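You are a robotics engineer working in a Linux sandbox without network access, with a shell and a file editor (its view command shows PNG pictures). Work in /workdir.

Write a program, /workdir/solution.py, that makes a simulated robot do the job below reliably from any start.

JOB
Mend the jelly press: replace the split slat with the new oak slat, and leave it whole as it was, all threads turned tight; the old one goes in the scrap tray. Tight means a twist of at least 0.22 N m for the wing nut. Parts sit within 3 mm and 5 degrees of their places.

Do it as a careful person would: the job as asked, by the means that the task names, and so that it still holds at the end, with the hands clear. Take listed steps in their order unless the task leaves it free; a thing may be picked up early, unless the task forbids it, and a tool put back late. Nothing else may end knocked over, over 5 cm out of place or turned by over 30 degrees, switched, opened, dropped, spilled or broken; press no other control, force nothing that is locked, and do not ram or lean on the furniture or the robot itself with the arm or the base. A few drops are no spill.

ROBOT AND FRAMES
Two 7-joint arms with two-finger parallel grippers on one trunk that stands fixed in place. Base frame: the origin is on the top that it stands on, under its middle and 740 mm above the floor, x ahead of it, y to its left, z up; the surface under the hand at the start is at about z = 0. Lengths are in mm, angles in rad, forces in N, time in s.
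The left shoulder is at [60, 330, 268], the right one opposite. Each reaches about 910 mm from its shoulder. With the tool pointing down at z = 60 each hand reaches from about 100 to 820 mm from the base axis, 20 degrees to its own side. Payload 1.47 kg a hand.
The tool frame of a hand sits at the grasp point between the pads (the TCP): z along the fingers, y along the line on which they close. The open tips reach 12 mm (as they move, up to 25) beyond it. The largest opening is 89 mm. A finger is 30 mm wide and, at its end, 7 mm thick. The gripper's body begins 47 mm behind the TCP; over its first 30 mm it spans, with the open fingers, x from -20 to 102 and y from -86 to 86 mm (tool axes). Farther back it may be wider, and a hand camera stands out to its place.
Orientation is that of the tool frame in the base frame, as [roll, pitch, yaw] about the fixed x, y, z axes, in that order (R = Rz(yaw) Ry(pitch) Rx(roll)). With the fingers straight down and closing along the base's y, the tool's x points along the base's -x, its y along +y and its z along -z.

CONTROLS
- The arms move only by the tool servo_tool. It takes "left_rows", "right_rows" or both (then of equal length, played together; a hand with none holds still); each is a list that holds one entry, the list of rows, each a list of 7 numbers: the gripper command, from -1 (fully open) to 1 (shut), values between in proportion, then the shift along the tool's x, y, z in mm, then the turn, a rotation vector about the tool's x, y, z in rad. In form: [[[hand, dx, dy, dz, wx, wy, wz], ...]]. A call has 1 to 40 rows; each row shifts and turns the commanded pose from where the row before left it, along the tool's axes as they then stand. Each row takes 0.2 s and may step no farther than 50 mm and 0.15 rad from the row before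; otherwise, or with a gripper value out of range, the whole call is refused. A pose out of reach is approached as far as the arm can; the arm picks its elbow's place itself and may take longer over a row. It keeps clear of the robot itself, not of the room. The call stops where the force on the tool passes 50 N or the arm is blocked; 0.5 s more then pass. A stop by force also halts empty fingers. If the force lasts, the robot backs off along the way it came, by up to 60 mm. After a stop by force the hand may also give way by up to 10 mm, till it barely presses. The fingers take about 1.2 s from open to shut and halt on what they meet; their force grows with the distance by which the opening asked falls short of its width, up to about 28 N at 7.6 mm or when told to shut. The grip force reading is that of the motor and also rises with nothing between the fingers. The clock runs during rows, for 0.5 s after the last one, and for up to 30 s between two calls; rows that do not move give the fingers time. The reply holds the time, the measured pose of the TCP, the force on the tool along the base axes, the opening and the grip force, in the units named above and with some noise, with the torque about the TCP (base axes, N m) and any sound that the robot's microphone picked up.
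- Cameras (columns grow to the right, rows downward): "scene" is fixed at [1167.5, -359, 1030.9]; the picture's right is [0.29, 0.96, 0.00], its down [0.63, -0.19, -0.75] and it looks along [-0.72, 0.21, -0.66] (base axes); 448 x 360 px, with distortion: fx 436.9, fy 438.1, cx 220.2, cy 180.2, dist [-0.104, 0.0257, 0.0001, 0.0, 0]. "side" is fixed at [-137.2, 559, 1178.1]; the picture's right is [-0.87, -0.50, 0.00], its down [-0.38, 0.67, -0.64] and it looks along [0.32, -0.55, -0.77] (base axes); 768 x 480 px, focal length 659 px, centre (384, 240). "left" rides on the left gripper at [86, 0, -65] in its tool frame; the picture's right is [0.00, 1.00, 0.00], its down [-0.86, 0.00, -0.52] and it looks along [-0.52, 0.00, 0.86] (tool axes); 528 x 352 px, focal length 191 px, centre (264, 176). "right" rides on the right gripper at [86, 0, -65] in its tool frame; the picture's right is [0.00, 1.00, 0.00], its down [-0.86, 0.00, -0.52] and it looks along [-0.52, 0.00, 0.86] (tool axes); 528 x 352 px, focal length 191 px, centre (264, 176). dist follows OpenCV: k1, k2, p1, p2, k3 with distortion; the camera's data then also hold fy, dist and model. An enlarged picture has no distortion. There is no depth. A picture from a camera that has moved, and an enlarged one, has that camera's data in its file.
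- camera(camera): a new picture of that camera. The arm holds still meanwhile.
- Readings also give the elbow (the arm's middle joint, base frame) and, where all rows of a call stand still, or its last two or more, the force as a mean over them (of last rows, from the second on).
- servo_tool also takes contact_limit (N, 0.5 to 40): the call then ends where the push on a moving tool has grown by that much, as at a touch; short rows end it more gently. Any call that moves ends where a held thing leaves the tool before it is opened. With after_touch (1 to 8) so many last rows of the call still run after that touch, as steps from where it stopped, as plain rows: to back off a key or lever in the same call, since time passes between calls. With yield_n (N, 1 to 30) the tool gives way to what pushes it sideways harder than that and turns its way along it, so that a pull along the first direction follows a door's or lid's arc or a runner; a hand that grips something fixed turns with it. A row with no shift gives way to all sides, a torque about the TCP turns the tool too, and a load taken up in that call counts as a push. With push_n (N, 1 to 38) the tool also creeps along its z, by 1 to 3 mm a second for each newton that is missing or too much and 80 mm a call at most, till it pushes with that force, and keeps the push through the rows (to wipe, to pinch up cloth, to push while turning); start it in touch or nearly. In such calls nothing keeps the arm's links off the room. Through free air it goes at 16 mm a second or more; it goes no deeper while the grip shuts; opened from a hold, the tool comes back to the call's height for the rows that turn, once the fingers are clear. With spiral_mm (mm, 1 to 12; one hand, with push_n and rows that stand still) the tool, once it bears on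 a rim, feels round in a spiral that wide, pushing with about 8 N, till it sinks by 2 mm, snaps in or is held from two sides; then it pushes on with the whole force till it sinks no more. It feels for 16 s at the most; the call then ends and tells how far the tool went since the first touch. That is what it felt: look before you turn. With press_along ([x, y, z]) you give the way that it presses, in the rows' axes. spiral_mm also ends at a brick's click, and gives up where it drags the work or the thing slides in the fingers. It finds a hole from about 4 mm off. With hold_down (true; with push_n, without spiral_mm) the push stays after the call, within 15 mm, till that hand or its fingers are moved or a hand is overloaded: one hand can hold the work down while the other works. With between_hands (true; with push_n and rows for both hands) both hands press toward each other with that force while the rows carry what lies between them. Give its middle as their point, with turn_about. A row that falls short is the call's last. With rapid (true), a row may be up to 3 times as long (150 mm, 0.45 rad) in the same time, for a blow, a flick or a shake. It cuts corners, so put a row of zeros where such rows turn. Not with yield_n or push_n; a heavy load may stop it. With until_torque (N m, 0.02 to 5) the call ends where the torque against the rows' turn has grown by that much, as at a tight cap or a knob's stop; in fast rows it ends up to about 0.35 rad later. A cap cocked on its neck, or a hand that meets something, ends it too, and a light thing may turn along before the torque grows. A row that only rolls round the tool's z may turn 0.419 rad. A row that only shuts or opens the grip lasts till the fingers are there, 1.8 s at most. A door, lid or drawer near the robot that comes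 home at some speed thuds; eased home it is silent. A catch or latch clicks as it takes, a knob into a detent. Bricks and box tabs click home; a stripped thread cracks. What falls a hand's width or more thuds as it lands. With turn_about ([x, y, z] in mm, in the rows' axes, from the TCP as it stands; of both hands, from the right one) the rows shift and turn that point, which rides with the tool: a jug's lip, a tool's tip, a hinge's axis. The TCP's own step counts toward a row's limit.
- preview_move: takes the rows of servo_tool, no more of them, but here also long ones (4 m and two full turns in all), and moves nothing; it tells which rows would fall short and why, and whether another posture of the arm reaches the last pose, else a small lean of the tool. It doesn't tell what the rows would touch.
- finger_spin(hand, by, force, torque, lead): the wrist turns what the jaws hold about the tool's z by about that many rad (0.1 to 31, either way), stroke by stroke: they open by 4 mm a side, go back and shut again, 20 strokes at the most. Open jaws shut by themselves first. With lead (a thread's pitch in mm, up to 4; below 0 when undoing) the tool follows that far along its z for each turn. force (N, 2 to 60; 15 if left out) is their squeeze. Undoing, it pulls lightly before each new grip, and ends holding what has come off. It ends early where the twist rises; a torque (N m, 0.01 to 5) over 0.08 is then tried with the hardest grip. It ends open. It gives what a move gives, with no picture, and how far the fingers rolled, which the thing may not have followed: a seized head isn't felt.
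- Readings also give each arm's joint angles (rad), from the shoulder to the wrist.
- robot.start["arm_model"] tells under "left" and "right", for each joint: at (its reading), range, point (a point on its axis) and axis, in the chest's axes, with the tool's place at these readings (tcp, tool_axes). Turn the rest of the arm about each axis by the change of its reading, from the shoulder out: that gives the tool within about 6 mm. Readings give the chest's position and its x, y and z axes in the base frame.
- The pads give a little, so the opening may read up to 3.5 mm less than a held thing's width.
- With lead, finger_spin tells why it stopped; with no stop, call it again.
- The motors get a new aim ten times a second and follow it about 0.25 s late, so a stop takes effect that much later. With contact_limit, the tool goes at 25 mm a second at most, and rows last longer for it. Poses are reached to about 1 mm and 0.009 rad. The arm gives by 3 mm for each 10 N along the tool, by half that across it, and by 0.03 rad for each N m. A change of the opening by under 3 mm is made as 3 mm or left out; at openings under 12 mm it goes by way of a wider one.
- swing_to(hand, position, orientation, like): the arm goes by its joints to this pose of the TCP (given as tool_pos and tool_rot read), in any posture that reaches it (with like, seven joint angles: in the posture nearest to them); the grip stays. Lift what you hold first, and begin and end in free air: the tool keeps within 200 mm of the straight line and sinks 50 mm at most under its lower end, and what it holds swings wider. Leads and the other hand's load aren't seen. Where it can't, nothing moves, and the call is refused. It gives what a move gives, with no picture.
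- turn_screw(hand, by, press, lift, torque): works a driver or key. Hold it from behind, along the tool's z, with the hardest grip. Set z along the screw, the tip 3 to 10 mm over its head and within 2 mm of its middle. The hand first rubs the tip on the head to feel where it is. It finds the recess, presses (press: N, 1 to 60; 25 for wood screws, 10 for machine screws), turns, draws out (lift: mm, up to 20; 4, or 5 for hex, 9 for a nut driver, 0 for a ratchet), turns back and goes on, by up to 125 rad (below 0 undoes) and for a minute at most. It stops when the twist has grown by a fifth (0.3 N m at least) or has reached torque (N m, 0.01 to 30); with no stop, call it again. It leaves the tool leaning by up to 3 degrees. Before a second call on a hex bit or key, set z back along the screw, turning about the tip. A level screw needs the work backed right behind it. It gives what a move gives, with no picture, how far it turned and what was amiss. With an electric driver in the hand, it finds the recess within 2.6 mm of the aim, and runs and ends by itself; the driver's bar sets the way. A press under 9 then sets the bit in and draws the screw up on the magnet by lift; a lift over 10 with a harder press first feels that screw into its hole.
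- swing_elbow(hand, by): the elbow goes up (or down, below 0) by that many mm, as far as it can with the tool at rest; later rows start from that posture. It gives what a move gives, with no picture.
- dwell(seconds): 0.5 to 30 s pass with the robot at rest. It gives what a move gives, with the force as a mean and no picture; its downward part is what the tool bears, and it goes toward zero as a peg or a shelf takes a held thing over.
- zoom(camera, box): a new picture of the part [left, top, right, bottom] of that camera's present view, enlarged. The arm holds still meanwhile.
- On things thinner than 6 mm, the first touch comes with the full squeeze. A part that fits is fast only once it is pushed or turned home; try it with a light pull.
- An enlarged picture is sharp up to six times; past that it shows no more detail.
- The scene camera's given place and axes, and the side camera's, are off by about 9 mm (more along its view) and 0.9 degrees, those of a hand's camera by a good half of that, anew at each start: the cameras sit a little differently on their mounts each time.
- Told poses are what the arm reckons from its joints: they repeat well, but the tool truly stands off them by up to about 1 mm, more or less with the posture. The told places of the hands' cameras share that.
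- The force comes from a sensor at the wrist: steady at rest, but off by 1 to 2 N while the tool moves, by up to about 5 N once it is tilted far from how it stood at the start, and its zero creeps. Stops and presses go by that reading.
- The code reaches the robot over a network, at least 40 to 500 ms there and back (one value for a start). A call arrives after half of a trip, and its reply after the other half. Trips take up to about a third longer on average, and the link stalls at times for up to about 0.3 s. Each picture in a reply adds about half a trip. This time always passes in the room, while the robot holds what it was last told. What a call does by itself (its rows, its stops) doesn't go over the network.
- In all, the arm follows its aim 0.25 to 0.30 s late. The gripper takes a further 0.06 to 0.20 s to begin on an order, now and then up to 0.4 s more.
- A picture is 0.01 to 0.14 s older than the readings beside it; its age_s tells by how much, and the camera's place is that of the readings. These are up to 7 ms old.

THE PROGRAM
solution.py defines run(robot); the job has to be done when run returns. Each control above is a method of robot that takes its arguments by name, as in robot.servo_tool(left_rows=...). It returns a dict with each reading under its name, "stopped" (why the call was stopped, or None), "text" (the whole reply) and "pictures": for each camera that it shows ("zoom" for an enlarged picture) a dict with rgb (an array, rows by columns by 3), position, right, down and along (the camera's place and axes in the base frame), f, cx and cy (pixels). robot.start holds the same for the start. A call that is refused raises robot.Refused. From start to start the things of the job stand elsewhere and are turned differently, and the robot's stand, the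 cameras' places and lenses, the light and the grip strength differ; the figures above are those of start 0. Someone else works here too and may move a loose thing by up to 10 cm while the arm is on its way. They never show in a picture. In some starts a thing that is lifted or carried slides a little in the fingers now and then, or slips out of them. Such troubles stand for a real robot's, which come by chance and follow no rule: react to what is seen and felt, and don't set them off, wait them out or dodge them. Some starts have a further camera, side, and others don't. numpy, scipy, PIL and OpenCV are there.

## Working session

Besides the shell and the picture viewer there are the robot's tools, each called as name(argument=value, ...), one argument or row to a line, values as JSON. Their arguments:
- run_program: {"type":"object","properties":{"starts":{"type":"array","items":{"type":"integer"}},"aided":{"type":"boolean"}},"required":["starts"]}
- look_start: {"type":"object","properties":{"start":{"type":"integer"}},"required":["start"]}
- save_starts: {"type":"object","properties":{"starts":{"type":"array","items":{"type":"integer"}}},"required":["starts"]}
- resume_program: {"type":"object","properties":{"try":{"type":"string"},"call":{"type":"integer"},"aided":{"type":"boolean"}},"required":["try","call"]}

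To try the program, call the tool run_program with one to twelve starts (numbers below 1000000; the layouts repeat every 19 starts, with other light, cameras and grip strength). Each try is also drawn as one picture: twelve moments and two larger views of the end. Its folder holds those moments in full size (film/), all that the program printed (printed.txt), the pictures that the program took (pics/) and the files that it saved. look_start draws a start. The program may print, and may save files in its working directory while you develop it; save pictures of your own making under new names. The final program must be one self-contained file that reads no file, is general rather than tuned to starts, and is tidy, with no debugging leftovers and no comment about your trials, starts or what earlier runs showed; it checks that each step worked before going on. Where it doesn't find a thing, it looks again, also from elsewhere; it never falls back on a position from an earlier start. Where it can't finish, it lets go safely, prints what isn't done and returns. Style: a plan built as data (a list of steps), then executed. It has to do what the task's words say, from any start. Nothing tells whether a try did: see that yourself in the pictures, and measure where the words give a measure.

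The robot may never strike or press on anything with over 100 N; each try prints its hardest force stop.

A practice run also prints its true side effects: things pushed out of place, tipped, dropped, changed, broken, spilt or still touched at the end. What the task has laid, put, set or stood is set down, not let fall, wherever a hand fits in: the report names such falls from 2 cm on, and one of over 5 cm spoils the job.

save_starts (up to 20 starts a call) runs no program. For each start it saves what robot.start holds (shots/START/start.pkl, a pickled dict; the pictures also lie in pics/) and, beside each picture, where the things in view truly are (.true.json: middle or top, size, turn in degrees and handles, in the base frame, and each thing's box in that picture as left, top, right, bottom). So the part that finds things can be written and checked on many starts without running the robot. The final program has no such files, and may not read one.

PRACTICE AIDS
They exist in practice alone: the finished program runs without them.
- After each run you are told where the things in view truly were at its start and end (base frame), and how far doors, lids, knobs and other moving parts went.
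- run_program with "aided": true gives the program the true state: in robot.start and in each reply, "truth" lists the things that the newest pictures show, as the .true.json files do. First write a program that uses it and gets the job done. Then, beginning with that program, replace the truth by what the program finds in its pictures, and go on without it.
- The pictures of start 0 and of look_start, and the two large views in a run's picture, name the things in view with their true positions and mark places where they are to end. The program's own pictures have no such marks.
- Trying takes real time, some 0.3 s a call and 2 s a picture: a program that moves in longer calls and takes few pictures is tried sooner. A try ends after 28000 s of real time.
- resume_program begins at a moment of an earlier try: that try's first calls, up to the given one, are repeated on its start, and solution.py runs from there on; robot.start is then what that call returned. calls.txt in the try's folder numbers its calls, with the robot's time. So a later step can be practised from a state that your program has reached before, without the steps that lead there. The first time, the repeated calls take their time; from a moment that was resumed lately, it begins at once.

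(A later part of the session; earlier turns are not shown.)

run_program(
  starts=[135,116,117,125,126,127,128,129,130,131,132,133],
  aided=true,
)

```text
start 135: the program ran to its end; ended at 1055 s after 688 calls; force stops 0; side effects: none; picture: runs/042_start135/film.png
truly, at the start (base frame, mm): jelly press base middle [289.0, -9.0, 109.0], turned -111.0 degrees; oak slat middle [196.0, -220.0, 52.0], turned -94.0 degrees; oak slat middle [245.0, -21.0, 68.0], turned -75.0 degrees; oak slat middle [286.0, -55.0, 68.0], turned -3.0 degrees; oak slat middle [314.0, -48.0, 68.0], turned 33.0 degrees; oak slat middle [332.0, -26.0, 68.0], turned 69.0 degrees; oak slat middle [334.0, 3.0, 68.0], turned 105.0 degrees; oak slat middle [292.0, 37.0, 68.0], turned 177.0 degrees; oak slat middle [264.0, 30.0, 68.0], turned -147.0 degrees; cage hoop middle [289.0, -9.0, 104.0], turned -111.0 degrees; filling collar middle [289.0, -9.0, 123.0], turned -111.0 degrees; press yoke middle [289.0, -9.0, 183.0], turned -111.0 degrees; wing nut middle [321.0, 72.0, 202.0], turned -111.0 degrees; wing nut middle [257.0, -90.0, 202.0], turned -111.0 degrees; split slat middle [246.0, 8.0, 68.0], turned -111.0 degrees; scrap tray inside top [309.0, -231.0, 16.0], turned -12.0 degrees
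truly, at the end (base frame, mm): jelly press base middle [288.0, -11.0, 109.0], turned -111.0 degrees; oak slat middle [245.0, 6.0, 68.0], turned 68.0 degrees; oak slat middle [243.0, -22.0, 68.0], turned -75.0 degrees; oak slat middle [285.0, -56.0, 68.0], turned -4.0 degrees; oak slat middle [312.0, -49.0, 68.0], turned 33.0 degrees; oak slat middle [331.0, -27.0, 68.0], turned 69.0 degrees; oak slat middle [332.0, 1.0, 68.0], turned 105.0 degrees; oak slat middle [290.0, 35.0, 68.0], turned 176.0 degrees; oak slat middle [263.0, 28.0, 68.0], turned -147.0 degrees; cage hoop middle [288.0, -10.0, 104.0], turned -112.0 degrees; filling collar middle [288.0, -11.0, 123.0], turned -111.0 degrees; press yoke middle [288.0, -11.0, 183.0], turned -111.0 degrees; wing nut middle [319.0, 70.0, 202.0], turned -65.0 degrees; wing nut middle [256.0, -92.0, 202.0], turned 110.0 degrees; split slat middle [310.0, -230.0, 27.0], turned 165.0 degrees; scrap tray inside top [309.0, -231.0, 16.0], turned -12.0 degrees

start 116: the program ran to its end; ended at 1004 s after 649 calls; force stops 0; side effects: none; picture: runs/042_start116/film.png
truly, at the start (base frame, mm): jelly press base middle [289.0, -9.0, 109.0], turned -111.0 degrees; oak slat middle [196.0, -220.0, 52.0], turned -94.0 degrees; oak slat middle [245.0, -21.0, 68.0], turned -75.0 degrees; oak slat middle [286.0, -55.0, 68.0], turned -3.0 degrees; oak slat middle [314.0, -48.0, 68.0], turned 33.0 degrees; oak slat middle [332.0, -26.0, 68.0], turned 69.0 degrees; oak slat middle [334.0, 3.0, 68.0], turned 105.0 degrees; oak slat middle [318.0, 26.0, 68.0], turned 141.0 degrees; oak slat middle [292.0, 37.0, 68.0], turned 177.0 degrees; oak slat middle [264.0, 30.0, 68.0], turned -147.0 degrees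; cage hoop middle [289.0, -9.0, 104.0], turned -111.0 degrees; filling collar middle [289.0, -9.0, 123.0], turned -111.0 degrees; press yoke middle [289.0, -9.0, 183.0], turned -111.0 degrees; wing nut middle [321.0, 72.0, 202.0], turned -111.0 degrees; wing nut middle [257.0, -90.0, 202.0], turned -111.0 degrees; split slat middle [246.0, 8.0, 68.0], turned -111.0 degrees
truly, at the end (base frame, mm): jelly press base middle [289.0, -9.0, 109.0], turned -111.0 degrees; oak slat middle [246.0, 7.0, 68.0], turned 69.0 degrees; oak slat middle [245.0, -21.0, 68.0], turned -76.0 degrees; oak slat middle [287.0, -55.0, 68.0], turned -3.0 degrees; oak slat middle [314.0, -48.0, 68.0], turned 32.0 degrees; oak slat middle [332.0, -26.0, 68.0], turned 69.0 degrees; oak slat middle [334.0, 2.0, 68.0], turned 105.0 degrees; oak slat middle [319.0, 26.0, 68.0], turned 141.0 degrees; oak slat middle [292.0, 36.0, 68.0], turned 177.0 degrees; oak slat middle [265.0, 30.0, 68.0], turned -147.0 degrees; cage hoop middle [290.0, -9.0, 104.0], turned -112.0 degrees; filling collar middle [291.0, -10.0, 123.0], turned -112.0 degrees; press yoke middle [289.0, -9.0, 183.0], turned -111.0 degrees; wing nut middle [321.0, 72.0, 202.0], turned -63.0 degrees; wing nut middle [258.0, -90.0, 202.0], turned 113.0 degrees; split slat middle [309.0, -230.0, 27.0], turned 166.0 degrees

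start 117: the program ran to its end; ended at 1010 s after 650 calls; force stops 0; side effects: none; picture: runs/042_start117/film.png
truly, at the start (base frame, mm): jelly press base middle [278.0, 91.0, 109.0], turned -72.0 degrees; oak slat middle [207.0, -158.0, 52.0], turned -90.0 degrees; oak slat middle [250.0, 54.0, 68.0], turned -36.0 degrees; oak slat middle [277.0, 45.0, 68.0], turned 0.0 degrees; oak slat middle [305.0, 54.0, 68.0], turned 36.0 degrees; oak slat middle [321.0, 77.0, 68.0], turned 72.0 degrees; oak slat middle [322.0, 105.0, 68.0], turned 108.0 degrees; oak slat middle [305.0, 128.0, 68.0], turned 144.0 degrees; oak slat middle [278.0, 137.0, 68.0], turned 180.0 degrees; oak slat middle [251.0, 129.0, 68.0], turned -144.0 degrees; oak slat middle [234.0, 106.0, 68.0], turned -108.0 degrees; cage hoop middle [278.0, 91.0, 104.0], turned -72.0 degrees; filling collar middle [278.0, 91.0, 123.0], turned -72.0 degrees; press yoke middle [278.0, 91.0, 183.0], turned -72.0 degrees; wing nut middle [252.0, 174.0, 202.0], turned -72.0 degrees; wing nut middle [304.0, 8.0, 202.0], turned -72.0 degrees
truly, at the end (base frame, mm): jelly press base middle [277.0, 90.0, 109.0], turned -73.0 degrees; oak slat middle [233.0, 76.0, 68.0], turned 108.0 degrees; oak slat middle [277.0, 44.0, 68.0], turned -1.0 degrees; oak slat middle [304.0, 53.0, 68.0], turned 35.0 degrees; oak slat middle [321.0, 76.0, 68.0], turned 71.0 degrees; oak slat middle [321.0, 104.0, 68.0], turned 107.0 degrees; oak slat middle [304.0, 127.0, 68.0], turned 144.0 degrees; oak slat middle [278.0, 136.0, 68.0], turned 179.0 degrees; oak slat middle [250.0, 128.0, 68.0], turned -145.0 degrees; oak slat middle [234.0, 105.0, 68.0], turned -109.0 degrees; cage hoop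 middle [277.0, 91.0, 104.0], turned -72.0 degrees; filling collar middle [278.0, 90.0, 123.0], turned -72.0 degrees; press yoke middle [278.0, 90.0, 183.0], turned -73.0 degrees; wing nut middle [251.0, 173.0, 202.0], turned 124.0 degrees; wing nut middle [303.0, 7.0, 202.0], turned 111.0 degrees; split slat middle [320.0, -219.0, 27.0], turned -164.0 degrees

start 125: the program ran to its end; ended at 1068 s after 649 calls; force stops 0; side effects: none; picture: runs/042_start125/film.png
truly, at the start (base frame, mm): jelly press base middle [349.0, -18.0, 109.0], turned -72.0 degrees; oak slat middle [310.0, -172.0, 52.0], turned -90.0 degrees; oak slat middle [321.0, -55.0, 68.0], turned -36.0 degrees; oak slat middle [348.0, -64.0, 68.0], turned 0.0 degrees; oak slat middle [375.0, -56.0, 68.0], turned 36.0 degrees; oak slat middle [392.0, -33.0, 68.0], turned 72.0 degrees; oak slat middle [392.0, -4.0, 68.0], turned 108.0 degrees; oak slat middle [376.0, 19.0, 68.0], turned 144.0 degrees; oak slat middle [349.0, 28.0, 68.0], turned 180.0 degrees; oak slat middle [322.0, 19.0, 68.0], turned -144.0 degrees; oak slat middle [305.0, -4.0, 68.0], turned -108.0 degrees; cage hoop middle [349.0, -18.0, 104.0], turned -72.0 degrees; filling collar middle [349.0, -18.0, 123.0], turned -72.0 degrees; press yoke middle [349.0, -18.0, 183.0], turned -72.0 degrees; wing nut middle [322.0, 65.0, 202.0], turned -72.0 degrees; wing nut middle [375.0, -101.0, 202.0], turned -72.0 degrees
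truly, at the end (base frame, mm): jelly press base middle [348.0, -18.0, 109.0], turned -73.0 degrees; oak slat middle [303.0, -32.0, 68.0], turned 107.0 degrees; oak slat middle [347.0, -64.0, 68.0], turned -1.0 degrees; oak slat middle [374.0, -56.0, 68.0], turned 35.0 degrees; oak slat middle [391.0, -33.0, 68.0], turned 71.0 degrees; oak slat middle [392.0, -5.0, 68.0], turned 107.0 degrees; oak slat middle [375.0, 18.0, 68.0], turned 143.0 degrees; oak slat middle [348.0, 28.0, 68.0], turned 179.0 degrees; oak slat middle [321.0, 19.0, 68.0], turned -145.0 degrees; oak slat middle [304.0, -4.0, 68.0], turned -109.0 degrees; cage hoop middle [348.0, -18.0, 104.0], turned -72.0 degrees; filling collar middle [348.0, -18.0, 123.0], turned -71.0 degrees; press yoke middle [348.0, -18.0, 183.0], turned -73.0 degrees; wing nut middle [322.0, 65.0, 202.0], turned -69.0 degrees; wing nut middle [373.0, -101.0, 202.0], turned 37.0 degrees; split slat middle [423.0, -231.0, 27.0], turned 35.0 degrees
split slat: the arm was held up on its way

start 126: the program ran to its end; ended at 1229 s after 751 calls; force stops 0; side effects: none; picture: runs/042_start126/film.png
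truly, at the start (base frame, mm): jelly press base middle [275.0, 24.0, 109.0], turned -76.0 degrees; oak slat middle [271.0, -263.0, 52.0], turned -85.0 degrees; oak slat middle [246.0, -11.0, 68.0], turned -40.0 degrees; oak slat middle [272.0, -22.0, 68.0], turned -4.0 degrees; oak slat middle [300.0, -15.0, 68.0], turned 32.0 degrees; oak slat middle [318.0, 7.0, 68.0], turned 68.0 degrees; oak slat middle [320.0, 35.0, 68.0], turned 104.0 degrees; oak slat middle [305.0, 59.0, 68.0], turned 140.0 degrees; oak slat middle [278.0, 70.0, 68.0], turned 176.0 degrees; oak slat middle [251.0, 63.0, 68.0], turned -148.0 degrees; oak slat middle [232.0, 41.0, 68.0], turned -112.0 degrees; cage hoop middle [275.0, 24.0, 104.0], turned -76.0 degrees; filling collar middle [275.0, 24.0, 123.0], turned -76.0 degrees; press yoke middle [275.0, 24.0, 183.0], turned -76.0 degrees; wing nut middle [254.0, 108.0, 202.0], turned -76.0 degrees; wing nut middle [296.0, -60.0, 202.0], turned -76.0 degrees
truly, at the end (base frame, mm): jelly press base middle [274.0, 25.0, 109.0], turned -76.0 degrees; oak slat middle [230.0, 14.0, 68.0], turned -76.0 degrees; oak slat middle [245.0, -10.0, 68.0], turned -40.0 degrees; oak slat middle [299.0, -14.0, 68.0], turned 32.0 degrees; oak slat middle [317.0, 8.0, 68.0], turned 68.0 degrees; oak slat middle [319.0, 36.0, 68.0], turned 104.0 degrees; oak slat middle [304.0, 60.0, 68.0], turned 140.0 degrees; oak slat middle [277.0, 71.0, 68.0], turned 176.0 degrees; oak slat middle [250.0, 64.0, 68.0], turned -148.0 degrees; oak slat middle [232.0, 42.0, 68.0], turned -112.0 degrees; cage hoop middle [274.0, 26.0, 104.0], turned -74.0 degrees; filling collar middle [274.0, 26.0, 123.0], turned -77.0 degrees; press yoke middle [274.0, 26.0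, 183.0], turned -76.0 degrees; wing nut middle [253.0, 109.0, 202.0], turned -54.0 degrees; wing nut middle [295.0, -59.0, 202.0], turned 104.0 degrees; split slat middle [370.0, -232.0, 27.0], turned -15.0 degrees
hoop: there was no room for the hoop
first wing nut: the first wing nut was not where it had been

start 127: the program ran to its end; ended at 1019 s after 638 calls; force stops 0; side effects: none; picture: runs/042_start127/film.png
truly, at the start (base frame, mm): jelly press base middle [316.0, 100.0, 109.0], turned -94.0 degrees; oak slat middle [274.0, -272.0, 52.0], turned -93.0 degrees; oak slat middle [277.0, 75.0, 68.0], turned -58.0 degrees; oak slat middle [299.0, 57.0, 68.0], turned -22.0 degrees; oak slat middle [327.0, 55.0, 68.0], turned 14.0 degrees; oak slat middle [351.0, 70.0, 68.0], turned 50.0 degrees; oak slat middle [362.0, 97.0, 68.0], turned 86.0 degrees; oak slat middle [355.0, 124.0, 68.0], turned 122.0 degrees; oak slat middle [333.0, 143.0, 68.0], turned 158.0 degrees; oak slat middle [305.0, 145.0, 68.0], turned -166.0 degrees; oak slat middle [281.0, 129.0, 68.0], turned -130.0 degrees; cage hoop middle [316.0, 100.0, 104.0], turned -94.0 degrees; filling collar middle [316.0, 100.0, 123.0], turned -94.0 degrees; press yoke middle [316.0, 100.0, 183.0], turned -94.0 degrees; wing nut middle [322.0, 187.0, 202.0], turned -94.0 degrees; wing nut middle [310.0, 13.0, 202.0], turned -94.0 degrees
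truly, at the end (base frame, mm): jelly press base middle [316.0, 100.0, 109.0], turned -94.0 degrees; oak slat middle [270.0, 104.0, 68.0], turned 87.0 degrees; oak slat middle [277.0, 76.0, 68.0], turned -58.0 degrees; oak slat middle [299.0, 57.0, 68.0], turned -22.0 degrees; oak slat middle [327.0, 55.0, 68.0], turned 14.0 degrees; oak slat middle [351.0, 71.0, 68.0], turned 50.0 degrees; oak slat middle [362.0, 97.0, 68.0], turned 86.0 degrees; oak slat middle [355.0, 125.0, 68.0], turned 122.0 degrees; oak slat middle [333.0, 143.0, 68.0], turned 158.0 degrees; oak slat middle [305.0, 145.0, 68.0], turned -166.0 degrees; oak slat middle [281.0, 130.0, 68.0], turned -130.0 degrees; cage hoop middle [316.0, 100.0, 104.0], turned -93.0 degrees; filling collar middle [317.0, 101.0, 123.0], turned -92.0 degrees; press yoke middle [317.0, 101.0, 183.0], turned -94.0 degrees; wing nut middle [322.0, 187.0, 202.0], turned 123.0 degrees; wing nut middle [310.0, 13.0, 202.0], turned 115.0 degrees

start 128: the program ran to its end; ended at 1156 s after 695 calls; force stops 0; side effects: none; picture: runs/042_start128/film.png
truly, at the start (base frame, mm): jelly press base middle [306.0, 51.0, 109.0], turned -82.0 degrees; oak slat middle [273.0, -217.0, 52.0], turned -88.0 degrees; oak slat middle [273.0, 18.0, 68.0], turned -46.0 degrees; oak slat middle [298.0, 5.0, 68.0], turned -10.0 degrees; oak slat middle [326.0, 9.0, 68.0], turned 26.0 degrees; oak slat middle [347.0, 29.0, 68.0], turned 62.0 degrees; oak slat middle [351.0, 57.0, 68.0], turned 98.0 degrees; oak slat middle [339.0, 83.0, 68.0], turned 134.0 degrees; oak slat middle [313.0, 96.0, 68.0], turned 170.0 degrees; oak slat middle [265.0, 72.0, 68.0], turned -118.0 degrees; cage hoop middle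 [306.0, 51.0, 104.0], turned -82.0 degrees; filling collar middle [306.0, 51.0, 123.0], turned -82.0 degrees; press yoke middle [306.0, 51.0, 183.0], turned -82.0 degrees; wing nut middle [293.0, 137.0, 202.0], turned -82.0 degrees; wing nut middle [319.0, -36.0, 202.0], turned -82.0 degrees; split slat middle [260.0, 44.0, 68.0], turned -82.0 degrees
truly, at the end (base frame, mm): jelly press base middle [304.0, 50.0, 109.0], turned -82.0 degrees; oak slat middle [259.0, 43.0, 68.0], turned -81.0 degrees; oak slat middle [271.0, 18.0, 68.0], turned -46.0 degrees; oak slat middle [324.0, 8.0, 68.0], turned 26.0 degrees; oak slat middle [345.0, 28.0, 68.0], turned 62.0 degrees; oak slat middle [350.0, 56.0, 68.0], turned 98.0 degrees; oak slat middle [337.0, 82.0, 68.0], turned 134.0 degrees; oak slat middle [312.0, 95.0, 68.0], turned 170.0 degrees; cage hoop middle [304.0, 50.0, 104.0], turned -81.0 degrees; filling collar middle [304.0, 50.0, 123.0], turned -82.0 degrees; press yoke middle [304.0, 50.0, 183.0], turned -82.0 degrees; wing nut middle [292.0, 136.0, 202.0], turned -61.0 degrees; wing nut middle [316.0, -36.0, 202.0], turned 112.0 degrees; split slat middle [378.0, -150.0, 27.0], turned -15.0 degrees; scrap tray inside top [378.0, -145.0, 16.0], turned 85.0 degrees; press board middle [327.0, -15.0, 14.0], turned -88.0 degrees
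first wing nut: the first wing nut was not where it had been

start 129: the program ran to its end; ended at 1179 s after 643 calls; force stops 0; side effects: none; picture: runs/042_start129/film.png
truly, at the start (base frame, mm): jelly press base middle [318.0, 62.0, 109.0], turned -143.0 degrees; oak slat middle [244.0, -305.0, 52.0], turned -91.0 degrees; oak slat middle [274.0, 76.0, 68.0], turned -107.0 degrees; oak slat middle [274.0, 47.0, 68.0], turned -71.0 degrees; oak slat middle [291.0, 24.0, 68.0], turned -35.0 degrees; oak slat middle [319.0, 16.0, 68.0], turned 1.0 degrees; oak slat middle [345.0, 25.0, 68.0], turned 37.0 degrees; oak slat middle [362.0, 49.0, 68.0], turned 73.0 degrees; oak slat middle [317.0, 108.0, 68.0], turned -179.0 degrees; cage hoop middle [318.0, 62.0, 104.0], turned -143.0 degrees; filling collar middle [318.0, 62.0, 123.0], turned -143.0 degrees; press yoke middle [318.0, 62.0, 183.0], turned -143.0 degrees; wing nut middle [387.0, 114.0, 202.0], turned -143.0 degrees; wing nut middle [248.0, 10.0, 202.0], turned -143.0 degrees; split slat middle [290.0, 99.0, 68.0], turned -143.0 degrees; scrap tray inside top [354.0, -291.0, 16.0], turned -92.0 degrees
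truly, at the end (base frame, mm): jelly press base middle [318.0, 61.0, 109.0], turned -143.0 degrees; oak slat middle [290.0, 98.0, 68.0], turned 38.0 degrees; oak slat middle [274.0, 75.0, 68.0], turned -107.0 degrees; oak slat middle [274.0, 46.0, 68.0], turned -71.0 degrees; oak slat middle [291.0, 23.0, 68.0], turned -35.0 degrees; oak slat middle [318.0, 15.0, 68.0], turned 1.0 degrees; oak slat middle [345.0, 24.0, 68.0], turned 37.0 degrees; oak slat middle [361.0, 47.0, 68.0], turned 73.0 degrees; oak slat middle [361.0, 76.0, 68.0], turned 109.0 degrees; oak slat middle [317.0, 107.0, 68.0], turned -180.0 degrees; cage hoop middle [318.0, 62.0, 104.0], turned -143.0 degrees; filling collar middle [318.0, 61.0, 123.0], turned -145.0 degrees; press yoke middle [318.0, 61.0, 183.0], turned -143.0 degrees; wing nut middle [387.0, 113.0, 202.0], turned 114.0 degrees; wing nut middle [248.0, 9.0, 202.0], turned -60.0 degrees; split slat middle [356.0, -294.0, 27.0], turned -105.0 degrees

start 130: the program ran to its end; ended at 1510 s after 844 calls; force stops 0; side effects: none; picture: runs/042_start130/film.png
truly, at the start (base frame, mm): jelly press base middle [391.0, -127.0, 109.0], turned -101.0 degrees; oak slat middle [328.0, -351.0, 52.0], turned -90.0 degrees; oak slat middle [350.0, -146.0, 68.0], turned -65.0 degrees; oak slat middle [369.0, -167.0, 68.0], turned -29.0 degrees; oak slat middle [423.0, -161.0, 68.0], turned 43.0 degrees; oak slat middle [436.0, -136.0, 68.0], turned 79.0 degrees; oak slat middle [433.0, -107.0, 68.0], turned 115.0 degrees; oak slat middle [414.0, -87.0, 68.0], turned 151.0 degrees; oak slat middle [386.0, -81.0, 68.0], turned -173.0 degrees; oak slat middle [360.0, -93.0, 68.0], turned -137.0 degrees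; cage hoop middle [391.0, -127.0, 104.0], turned -101.0 degrees; filling collar middle [391.0, -127.0, 123.0], turned -101.0 degrees; press yoke middle [391.0, -127.0, 183.0], turned -101.0 degrees; wing nut middle [408.0, -41.0, 202.0], turned -101.0 degrees; wing nut middle [374.0, -212.0, 202.0], turned -101.0 degrees; split slat middle [346.0, -118.0, 68.0], turned -101.0 degrees
truly, at the end (base frame, mm): jelly press base middle [391.0, -127.0, 109.0], turned -101.0 degrees; oak slat middle [345.0, -117.0, 68.0], turned 79.0 degrees; oak slat middle [349.0, -146.0, 68.0], turned -65.0 degrees; oak slat middle [368.0, -167.0, 68.0], turned -29.0 degrees; oak slat middle [422.0, -160.0, 68.0], turned 43.0 degrees; oak slat middle [436.0, -136.0, 68.0], turned 79.0 degrees; oak slat middle [433.0, -107.0, 68.0], turned 115.0 degrees; oak slat middle [413.0, -86.0, 68.0], turned 151.0 degrees; oak slat middle [385.0, -81.0, 68.0], turned -173.0 degrees; oak slat middle [359.0, -93.0, 68.0], turned -137.0 degrees; cage hoop middle [391.0, -126.0, 104.0], turned -102.0 degrees; filling collar middle [392.0, -127.0, 123.0], turned -56.0 degrees; press yoke middle [391.0, -126.0, 183.0], turned -101.0 degrees; wing nut middle [408.0, -41.0, 202.0], turned 100.0 degrees; wing nut middle [374.0, -212.0, 202.0], turned 80.0 degrees; split slat middle [429.0, -333.0, 27.0], turned 155.0 degrees
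first wing nut: something stood in the way
first wing nut: the first wing nut was not where it had been
first wing nut: something stood in the way
first wing nut: something stood in the way
hoop: there was no room for the hoop

start 131: the program ran to its end; ended at 1732 s after 1126 calls; force stops 0; side effects: none; picture: runs/042_start131/film.png
truly, at the start (base frame, mm): jelly press base middle [299.0, 126.0, 109.0], turned -114.0 degrees; oak slat middle [203.0, -156.0, 52.0], turned -93.0 degrees; oak slat middle [269.0, 92.0, 68.0], turned -42.0 degrees; oak slat middle [295.0, 80.0, 68.0], turned -6.0 degrees; oak slat middle [323.0, 86.0, 68.0], turned 30.0 degrees; oak slat middle [341.0, 108.0, 68.0], turned 66.0 degrees; oak slat middle [344.0, 136.0, 68.0], turned 102.0 degrees; oak slat middle [276.0, 166.0, 68.0], turned -150.0 degrees; cage hoop middle [299.0, 126.0, 104.0], turned -114.0 degrees; filling collar middle [299.0, 126.0, 123.0], turned -114.0 degrees; press yoke middle [299.0, 126.0, 183.0], turned -114.0 degrees; wing nut middle [334.0, 206.0, 202.0], turned -114.0 degrees; wing nut middle [264.0, 46.0, 202.0], turned -114.0 degrees; split slat middle [257.0, 145.0, 68.0], turned -114.0 degrees; scrap tray inside top [312.0, -224.0, 16.0], turned -93.0 degrees
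truly, at the end (base frame, mm): jelly press base middle [299.0, 125.0, 109.0], turned -114.0 degrees; oak slat middle [257.0, 143.0, 68.0], turned 66.0 degrees; oak slat middle [268.0, 90.0, 68.0], turned -42.0 degrees; oak slat middle [294.0, 79.0, 68.0], turned -6.0 degrees; oak slat middle [322.0, 85.0, 68.0], turned 30.0 degrees; oak slat middle [341.0, 106.0, 68.0], turned 66.0 degrees; oak slat middle [344.0, 134.0, 68.0], turned 102.0 degrees; oak slat middle [275.0, 164.0, 68.0], turned -150.0 degrees; cage hoop middle [299.0, 126.0, 104.0], turned -115.0 degrees; filling collar middle [298.0, 125.0, 123.0], turned -112.0 degrees; press yoke middle [299.0, 126.0, 183.0], turned -114.0 degrees; wing nut middle [334.0, 204.0, 202.0], turned -57.0 degrees; wing nut middle [263.0, 45.0, 202.0], turned 119.0 degrees; split slat middle [312.0, -222.0, 27.0], turned -153.0 degrees; scrap tray inside top [312.0, -224.0, 16.0], turned -93.0 degrees; press board middle [274.0, 40.0, 14.0], turned -93.0 degrees
second wing nut: the fingers met something beside the second wing nut
second wing nut: the fingers met something beside the second wing nut
second wing nut: the fingers met something beside the second wing nut
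second wing nut: the fingers met something beside the second wing nut
second wing nut: the fingers met something beside the second wing nut
second wing nut: the fingers met something beside the second wing nut
second wing nut: the fingers met something beside the second wing nut
second wing nut: the fingers met something beside the second wing nut
hoop: the second wing nut could not be brought
second wing nut: it slipped out of the fingers
second wing nut: there was no good grip on the second wing nut
second wing nut: it slipped out of the fingers

start 132: the program ran to its end; ended at 1072 s after 666 calls; force stops 0; side effects: none; picture: runs/042_start132/film.png
truly, at the start (base frame, mm): jelly press base middle [350.0, 89.0, 109.0], turned -111.0 degrees; oak slat middle [296.0, -70.0, 52.0], turned -87.0 degrees; oak slat middle [306.0, 77.0, 68.0], turned -75.0 degrees; oak slat middle [375.0, 50.0, 68.0], turned 33.0 degrees; oak slat middle [393.0, 72.0, 68.0], turned 69.0 degrees; oak slat middle [395.0, 101.0, 68.0], turned 105.0 degrees; oak slat middle [379.0, 125.0, 68.0], turned 141.0 degrees; oak slat middle [353.0, 135.0, 68.0], turned 177.0 degrees; oak slat middle [325.0, 128.0, 68.0], turned -147.0 degrees; cage hoop middle [350.0, 89.0, 104.0], turned -111.0 degrees; filling collar middle [350.0, 89.0, 123.0], turned -111.0 degrees; press yoke middle [350.0, 89.0, 183.0], turned -111.0 degrees; wing nut middle [382.0, 170.0, 202.0], turned -111.0 degrees; wing nut middle [318.0, 8.0, 202.0], turned -111.0 degrees; split slat middle [307.0, 106.0, 68.0], turned -111.0 degrees; scrap tray inside top [410.0, -127.0, 16.0], turned -87.0 degrees
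truly, at the end (base frame, mm): jelly press base middle [350.0, 87.0, 109.0], turned -112.0 degrees; oak slat middle [307.0, 104.0, 68.0], turned -111.0 degrees; oak slat middle [306.0, 76.0, 68.0], turned -76.0 degrees; oak slat middle [375.0, 48.0, 68.0], turned 33.0 degrees; oak slat middle [393.0, 70.0, 68.0], turned 69.0 degrees; oak slat middle [395.0, 99.0, 68.0], turned 105.0 degrees; oak slat middle [380.0, 123.0, 68.0], turned 140.0 degrees; oak slat middle [353.0, 133.0, 68.0], turned 177.0 degrees; oak slat middle [325.0, 126.0, 68.0], turned -148.0 degrees; cage hoop middle [350.0, 88.0, 104.0], turned -112.0 degrees; filling collar middle [350.0, 88.0, 123.0], turned -112.0 degrees; press yoke middle [350.0, 89.0, 183.0], turned -111.0 degrees; wing nut middle [382.0, 168.0, 202.0], turned -67.0 degrees; wing nut middle [318.0, 7.0, 202.0], turned -66.0 degrees; split slat middle [412.0, -125.0, 27.0], turned 95.0 degrees; scrap tray inside top [411.0, -127.0, 16.0], turned -87.0 degrees

start 133: the program ran to its end; ended at 1389 s after 690 calls; force stops 0; side effects: none; picture: runs/042_start133/film.png
truly, at the start (base frame, mm): jelly press base middle [295.0, 53.0, 109.0], turned -115.0 degrees; oak slat middle [253.0, -267.0, 52.0], turned -89.0 degrees; oak slat middle [249.0, 44.0, 68.0], turned -79.0 degrees; oak slat middle [289.0, 7.0, 68.0], turned -7.0 degrees; oak slat middle [317.0, 12.0, 68.0], turned 29.0 degrees; oak slat middle [336.0, 33.0, 68.0], turned 65.0 degrees; oak slat middle [340.0, 61.0, 68.0], turned 101.0 degrees; oak slat middle [326.0, 86.0, 68.0], turned 137.0 degrees; oak slat middle [301.0, 98.0, 68.0], turned 173.0 degrees; oak slat middle [273.0, 93.0, 68.0], turned -151.0 degrees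; cage hoop middle [295.0, 53.0, 104.0], turned -115.0 degrees; filling collar middle [295.0, 53.0, 123.0], turned -115.0 degrees; press yoke middle [295.0, 53.0, 183.0], turned -115.0 degrees; wing nut middle [332.0, 131.0, 202.0], turned -115.0 degrees; wing nut middle [257.0, -26.0, 202.0], turned -115.0 degrees; split slat middle [253.0, 73.0, 68.0], turned -115.0 degrees
truly, at the end (base frame, mm): jelly press base middle [293.0, 52.0, 109.0], turned -116.0 degrees; oak slat middle [251.0, 72.0, 68.0], turned 64.0 degrees; oak slat middle [248.0, 44.0, 68.0], turned -80.0 degrees; oak slat middle [261.0, 19.0, 68.0], turned -44.0 degrees; oak slat middle [287.0, 6.0, 68.0], turned -7.0 degrees; oak slat middle [315.0, 12.0, 68.0], turned 28.0 degrees; oak slat middle [335.0, 32.0, 68.0], turned 64.0 degrees; oak slat middle [338.0, 60.0, 68.0], turned 101.0 degrees; oak slat middle [325.0, 85.0, 68.0], turned 136.0 degrees; oak slat middle [299.0, 98.0, 68.0], turned 172.0 degrees; oak slat middle [271.0, 92.0, 68.0], turned -152.0 degrees; cage hoop middle [293.0, 53.0, 104.0], turned -115.0 degrees; filling collar middle [294.0, 52.0, 123.0], turned -108.0 degrees; press yoke middle [294.0, 52.0, 183.0], turned -116.0 degrees; wing nut middle [331.0, 130.0, 202.0], turned -63.0 degrees; wing nut middle [256.0, -27.0, 202.0], turned 117.0 degrees
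collar: the collar was not where it had been
```

```bash
cd /workdir && ls && ls runs | tail -15 && cat build.sh && wc -l src/*.py
```

```text
build.sh
clean_025.py
clean_038.py
dev
lay.py
log.txt
pics
resume.sh
runs
shots
solution.py
src
src_021
src_024
src_025
src_029
src_037
src_038
start0
040_start154
040_start155
041_start135
042_start116
042_start117
042_start125
042_start126
042_start127
042_start128
042_start129
042_start130
042_start131
042_start132
042_start133
042_start135
#!/bin/bash
cd /workdir; cat src/[a-y]_*.py "$@" > solution.py; python -c "import solution"
   92 src/a_head.py
  128 src/b_shape.py
  154 src/c_parts.py
  263 src/d_vision.py
  173 src/e_arm.py
  192 src/f_scene.py
  760 src/g_job.py
 1762 total
```

```bash
cd /workdir && for s in 125 130 131; do echo == $s; grep -n "PRINT\|SWING\|INJECT" runs/042_start$s/log.txt | cut -c1-220; done
```

```text
== 125
319: 291 PRINT split slat: the arm was held up on its way
323: 294 SWING drift 2.99 [ 2.67  0.4  -2.99  3.04  1.8   1.07 -2.61] [ 389.2 -265.8  140.3] y46.01 t111.99
== 130
286: 266 INJECT no room
305: 284 PRINT first wing nut: something stood in the way
340: 313 PRINT first wing nut: the first wing nut was not where it had been
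361: 333 PRINT first wing nut: something stood in the way
382: 353 PRINT first wing nut: something stood in the way
464: 434 PRINT hoop: there was no room for the hoop
== 131
320: 292 INJECT no room
367: 338 PRINT second wing nut: the fingers met something beside the second wing nut
393: 363 PRINT second wing nut: the fingers met something beside the second wing nut
419: 388 PRINT second wing nut: the fingers met something beside the second wing nut
445: 413 PRINT second wing nut: the fingers met something beside the second wing nut
472: 439 PRINT second wing nut: the fingers met something beside the second wing nut
498: 464 PRINT second wing nut: the fingers met something beside the second wing nut
524: 489 PRINT second wing nut: the fingers met something beside the second wing nut
543: 507 SWING drift 1.11 [-0.02 -0.58  0.73  1.83  0.38  1.75 -0.41] [221.8 -13.8 421.1] y63.31 t179.73
553: 516 PRINT second wing nut: the fingers met something beside the second wing nut
554: 516 PRINT hoop: the second wing nut could not be brought
822: 764 PRINT second wing nut: it slipped out of the fingers
903: 844 PRINT second wing nut: there was no good grip on the second wing nut
936: 876 PRINT second wing nut: it slipped out of the fingers
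```

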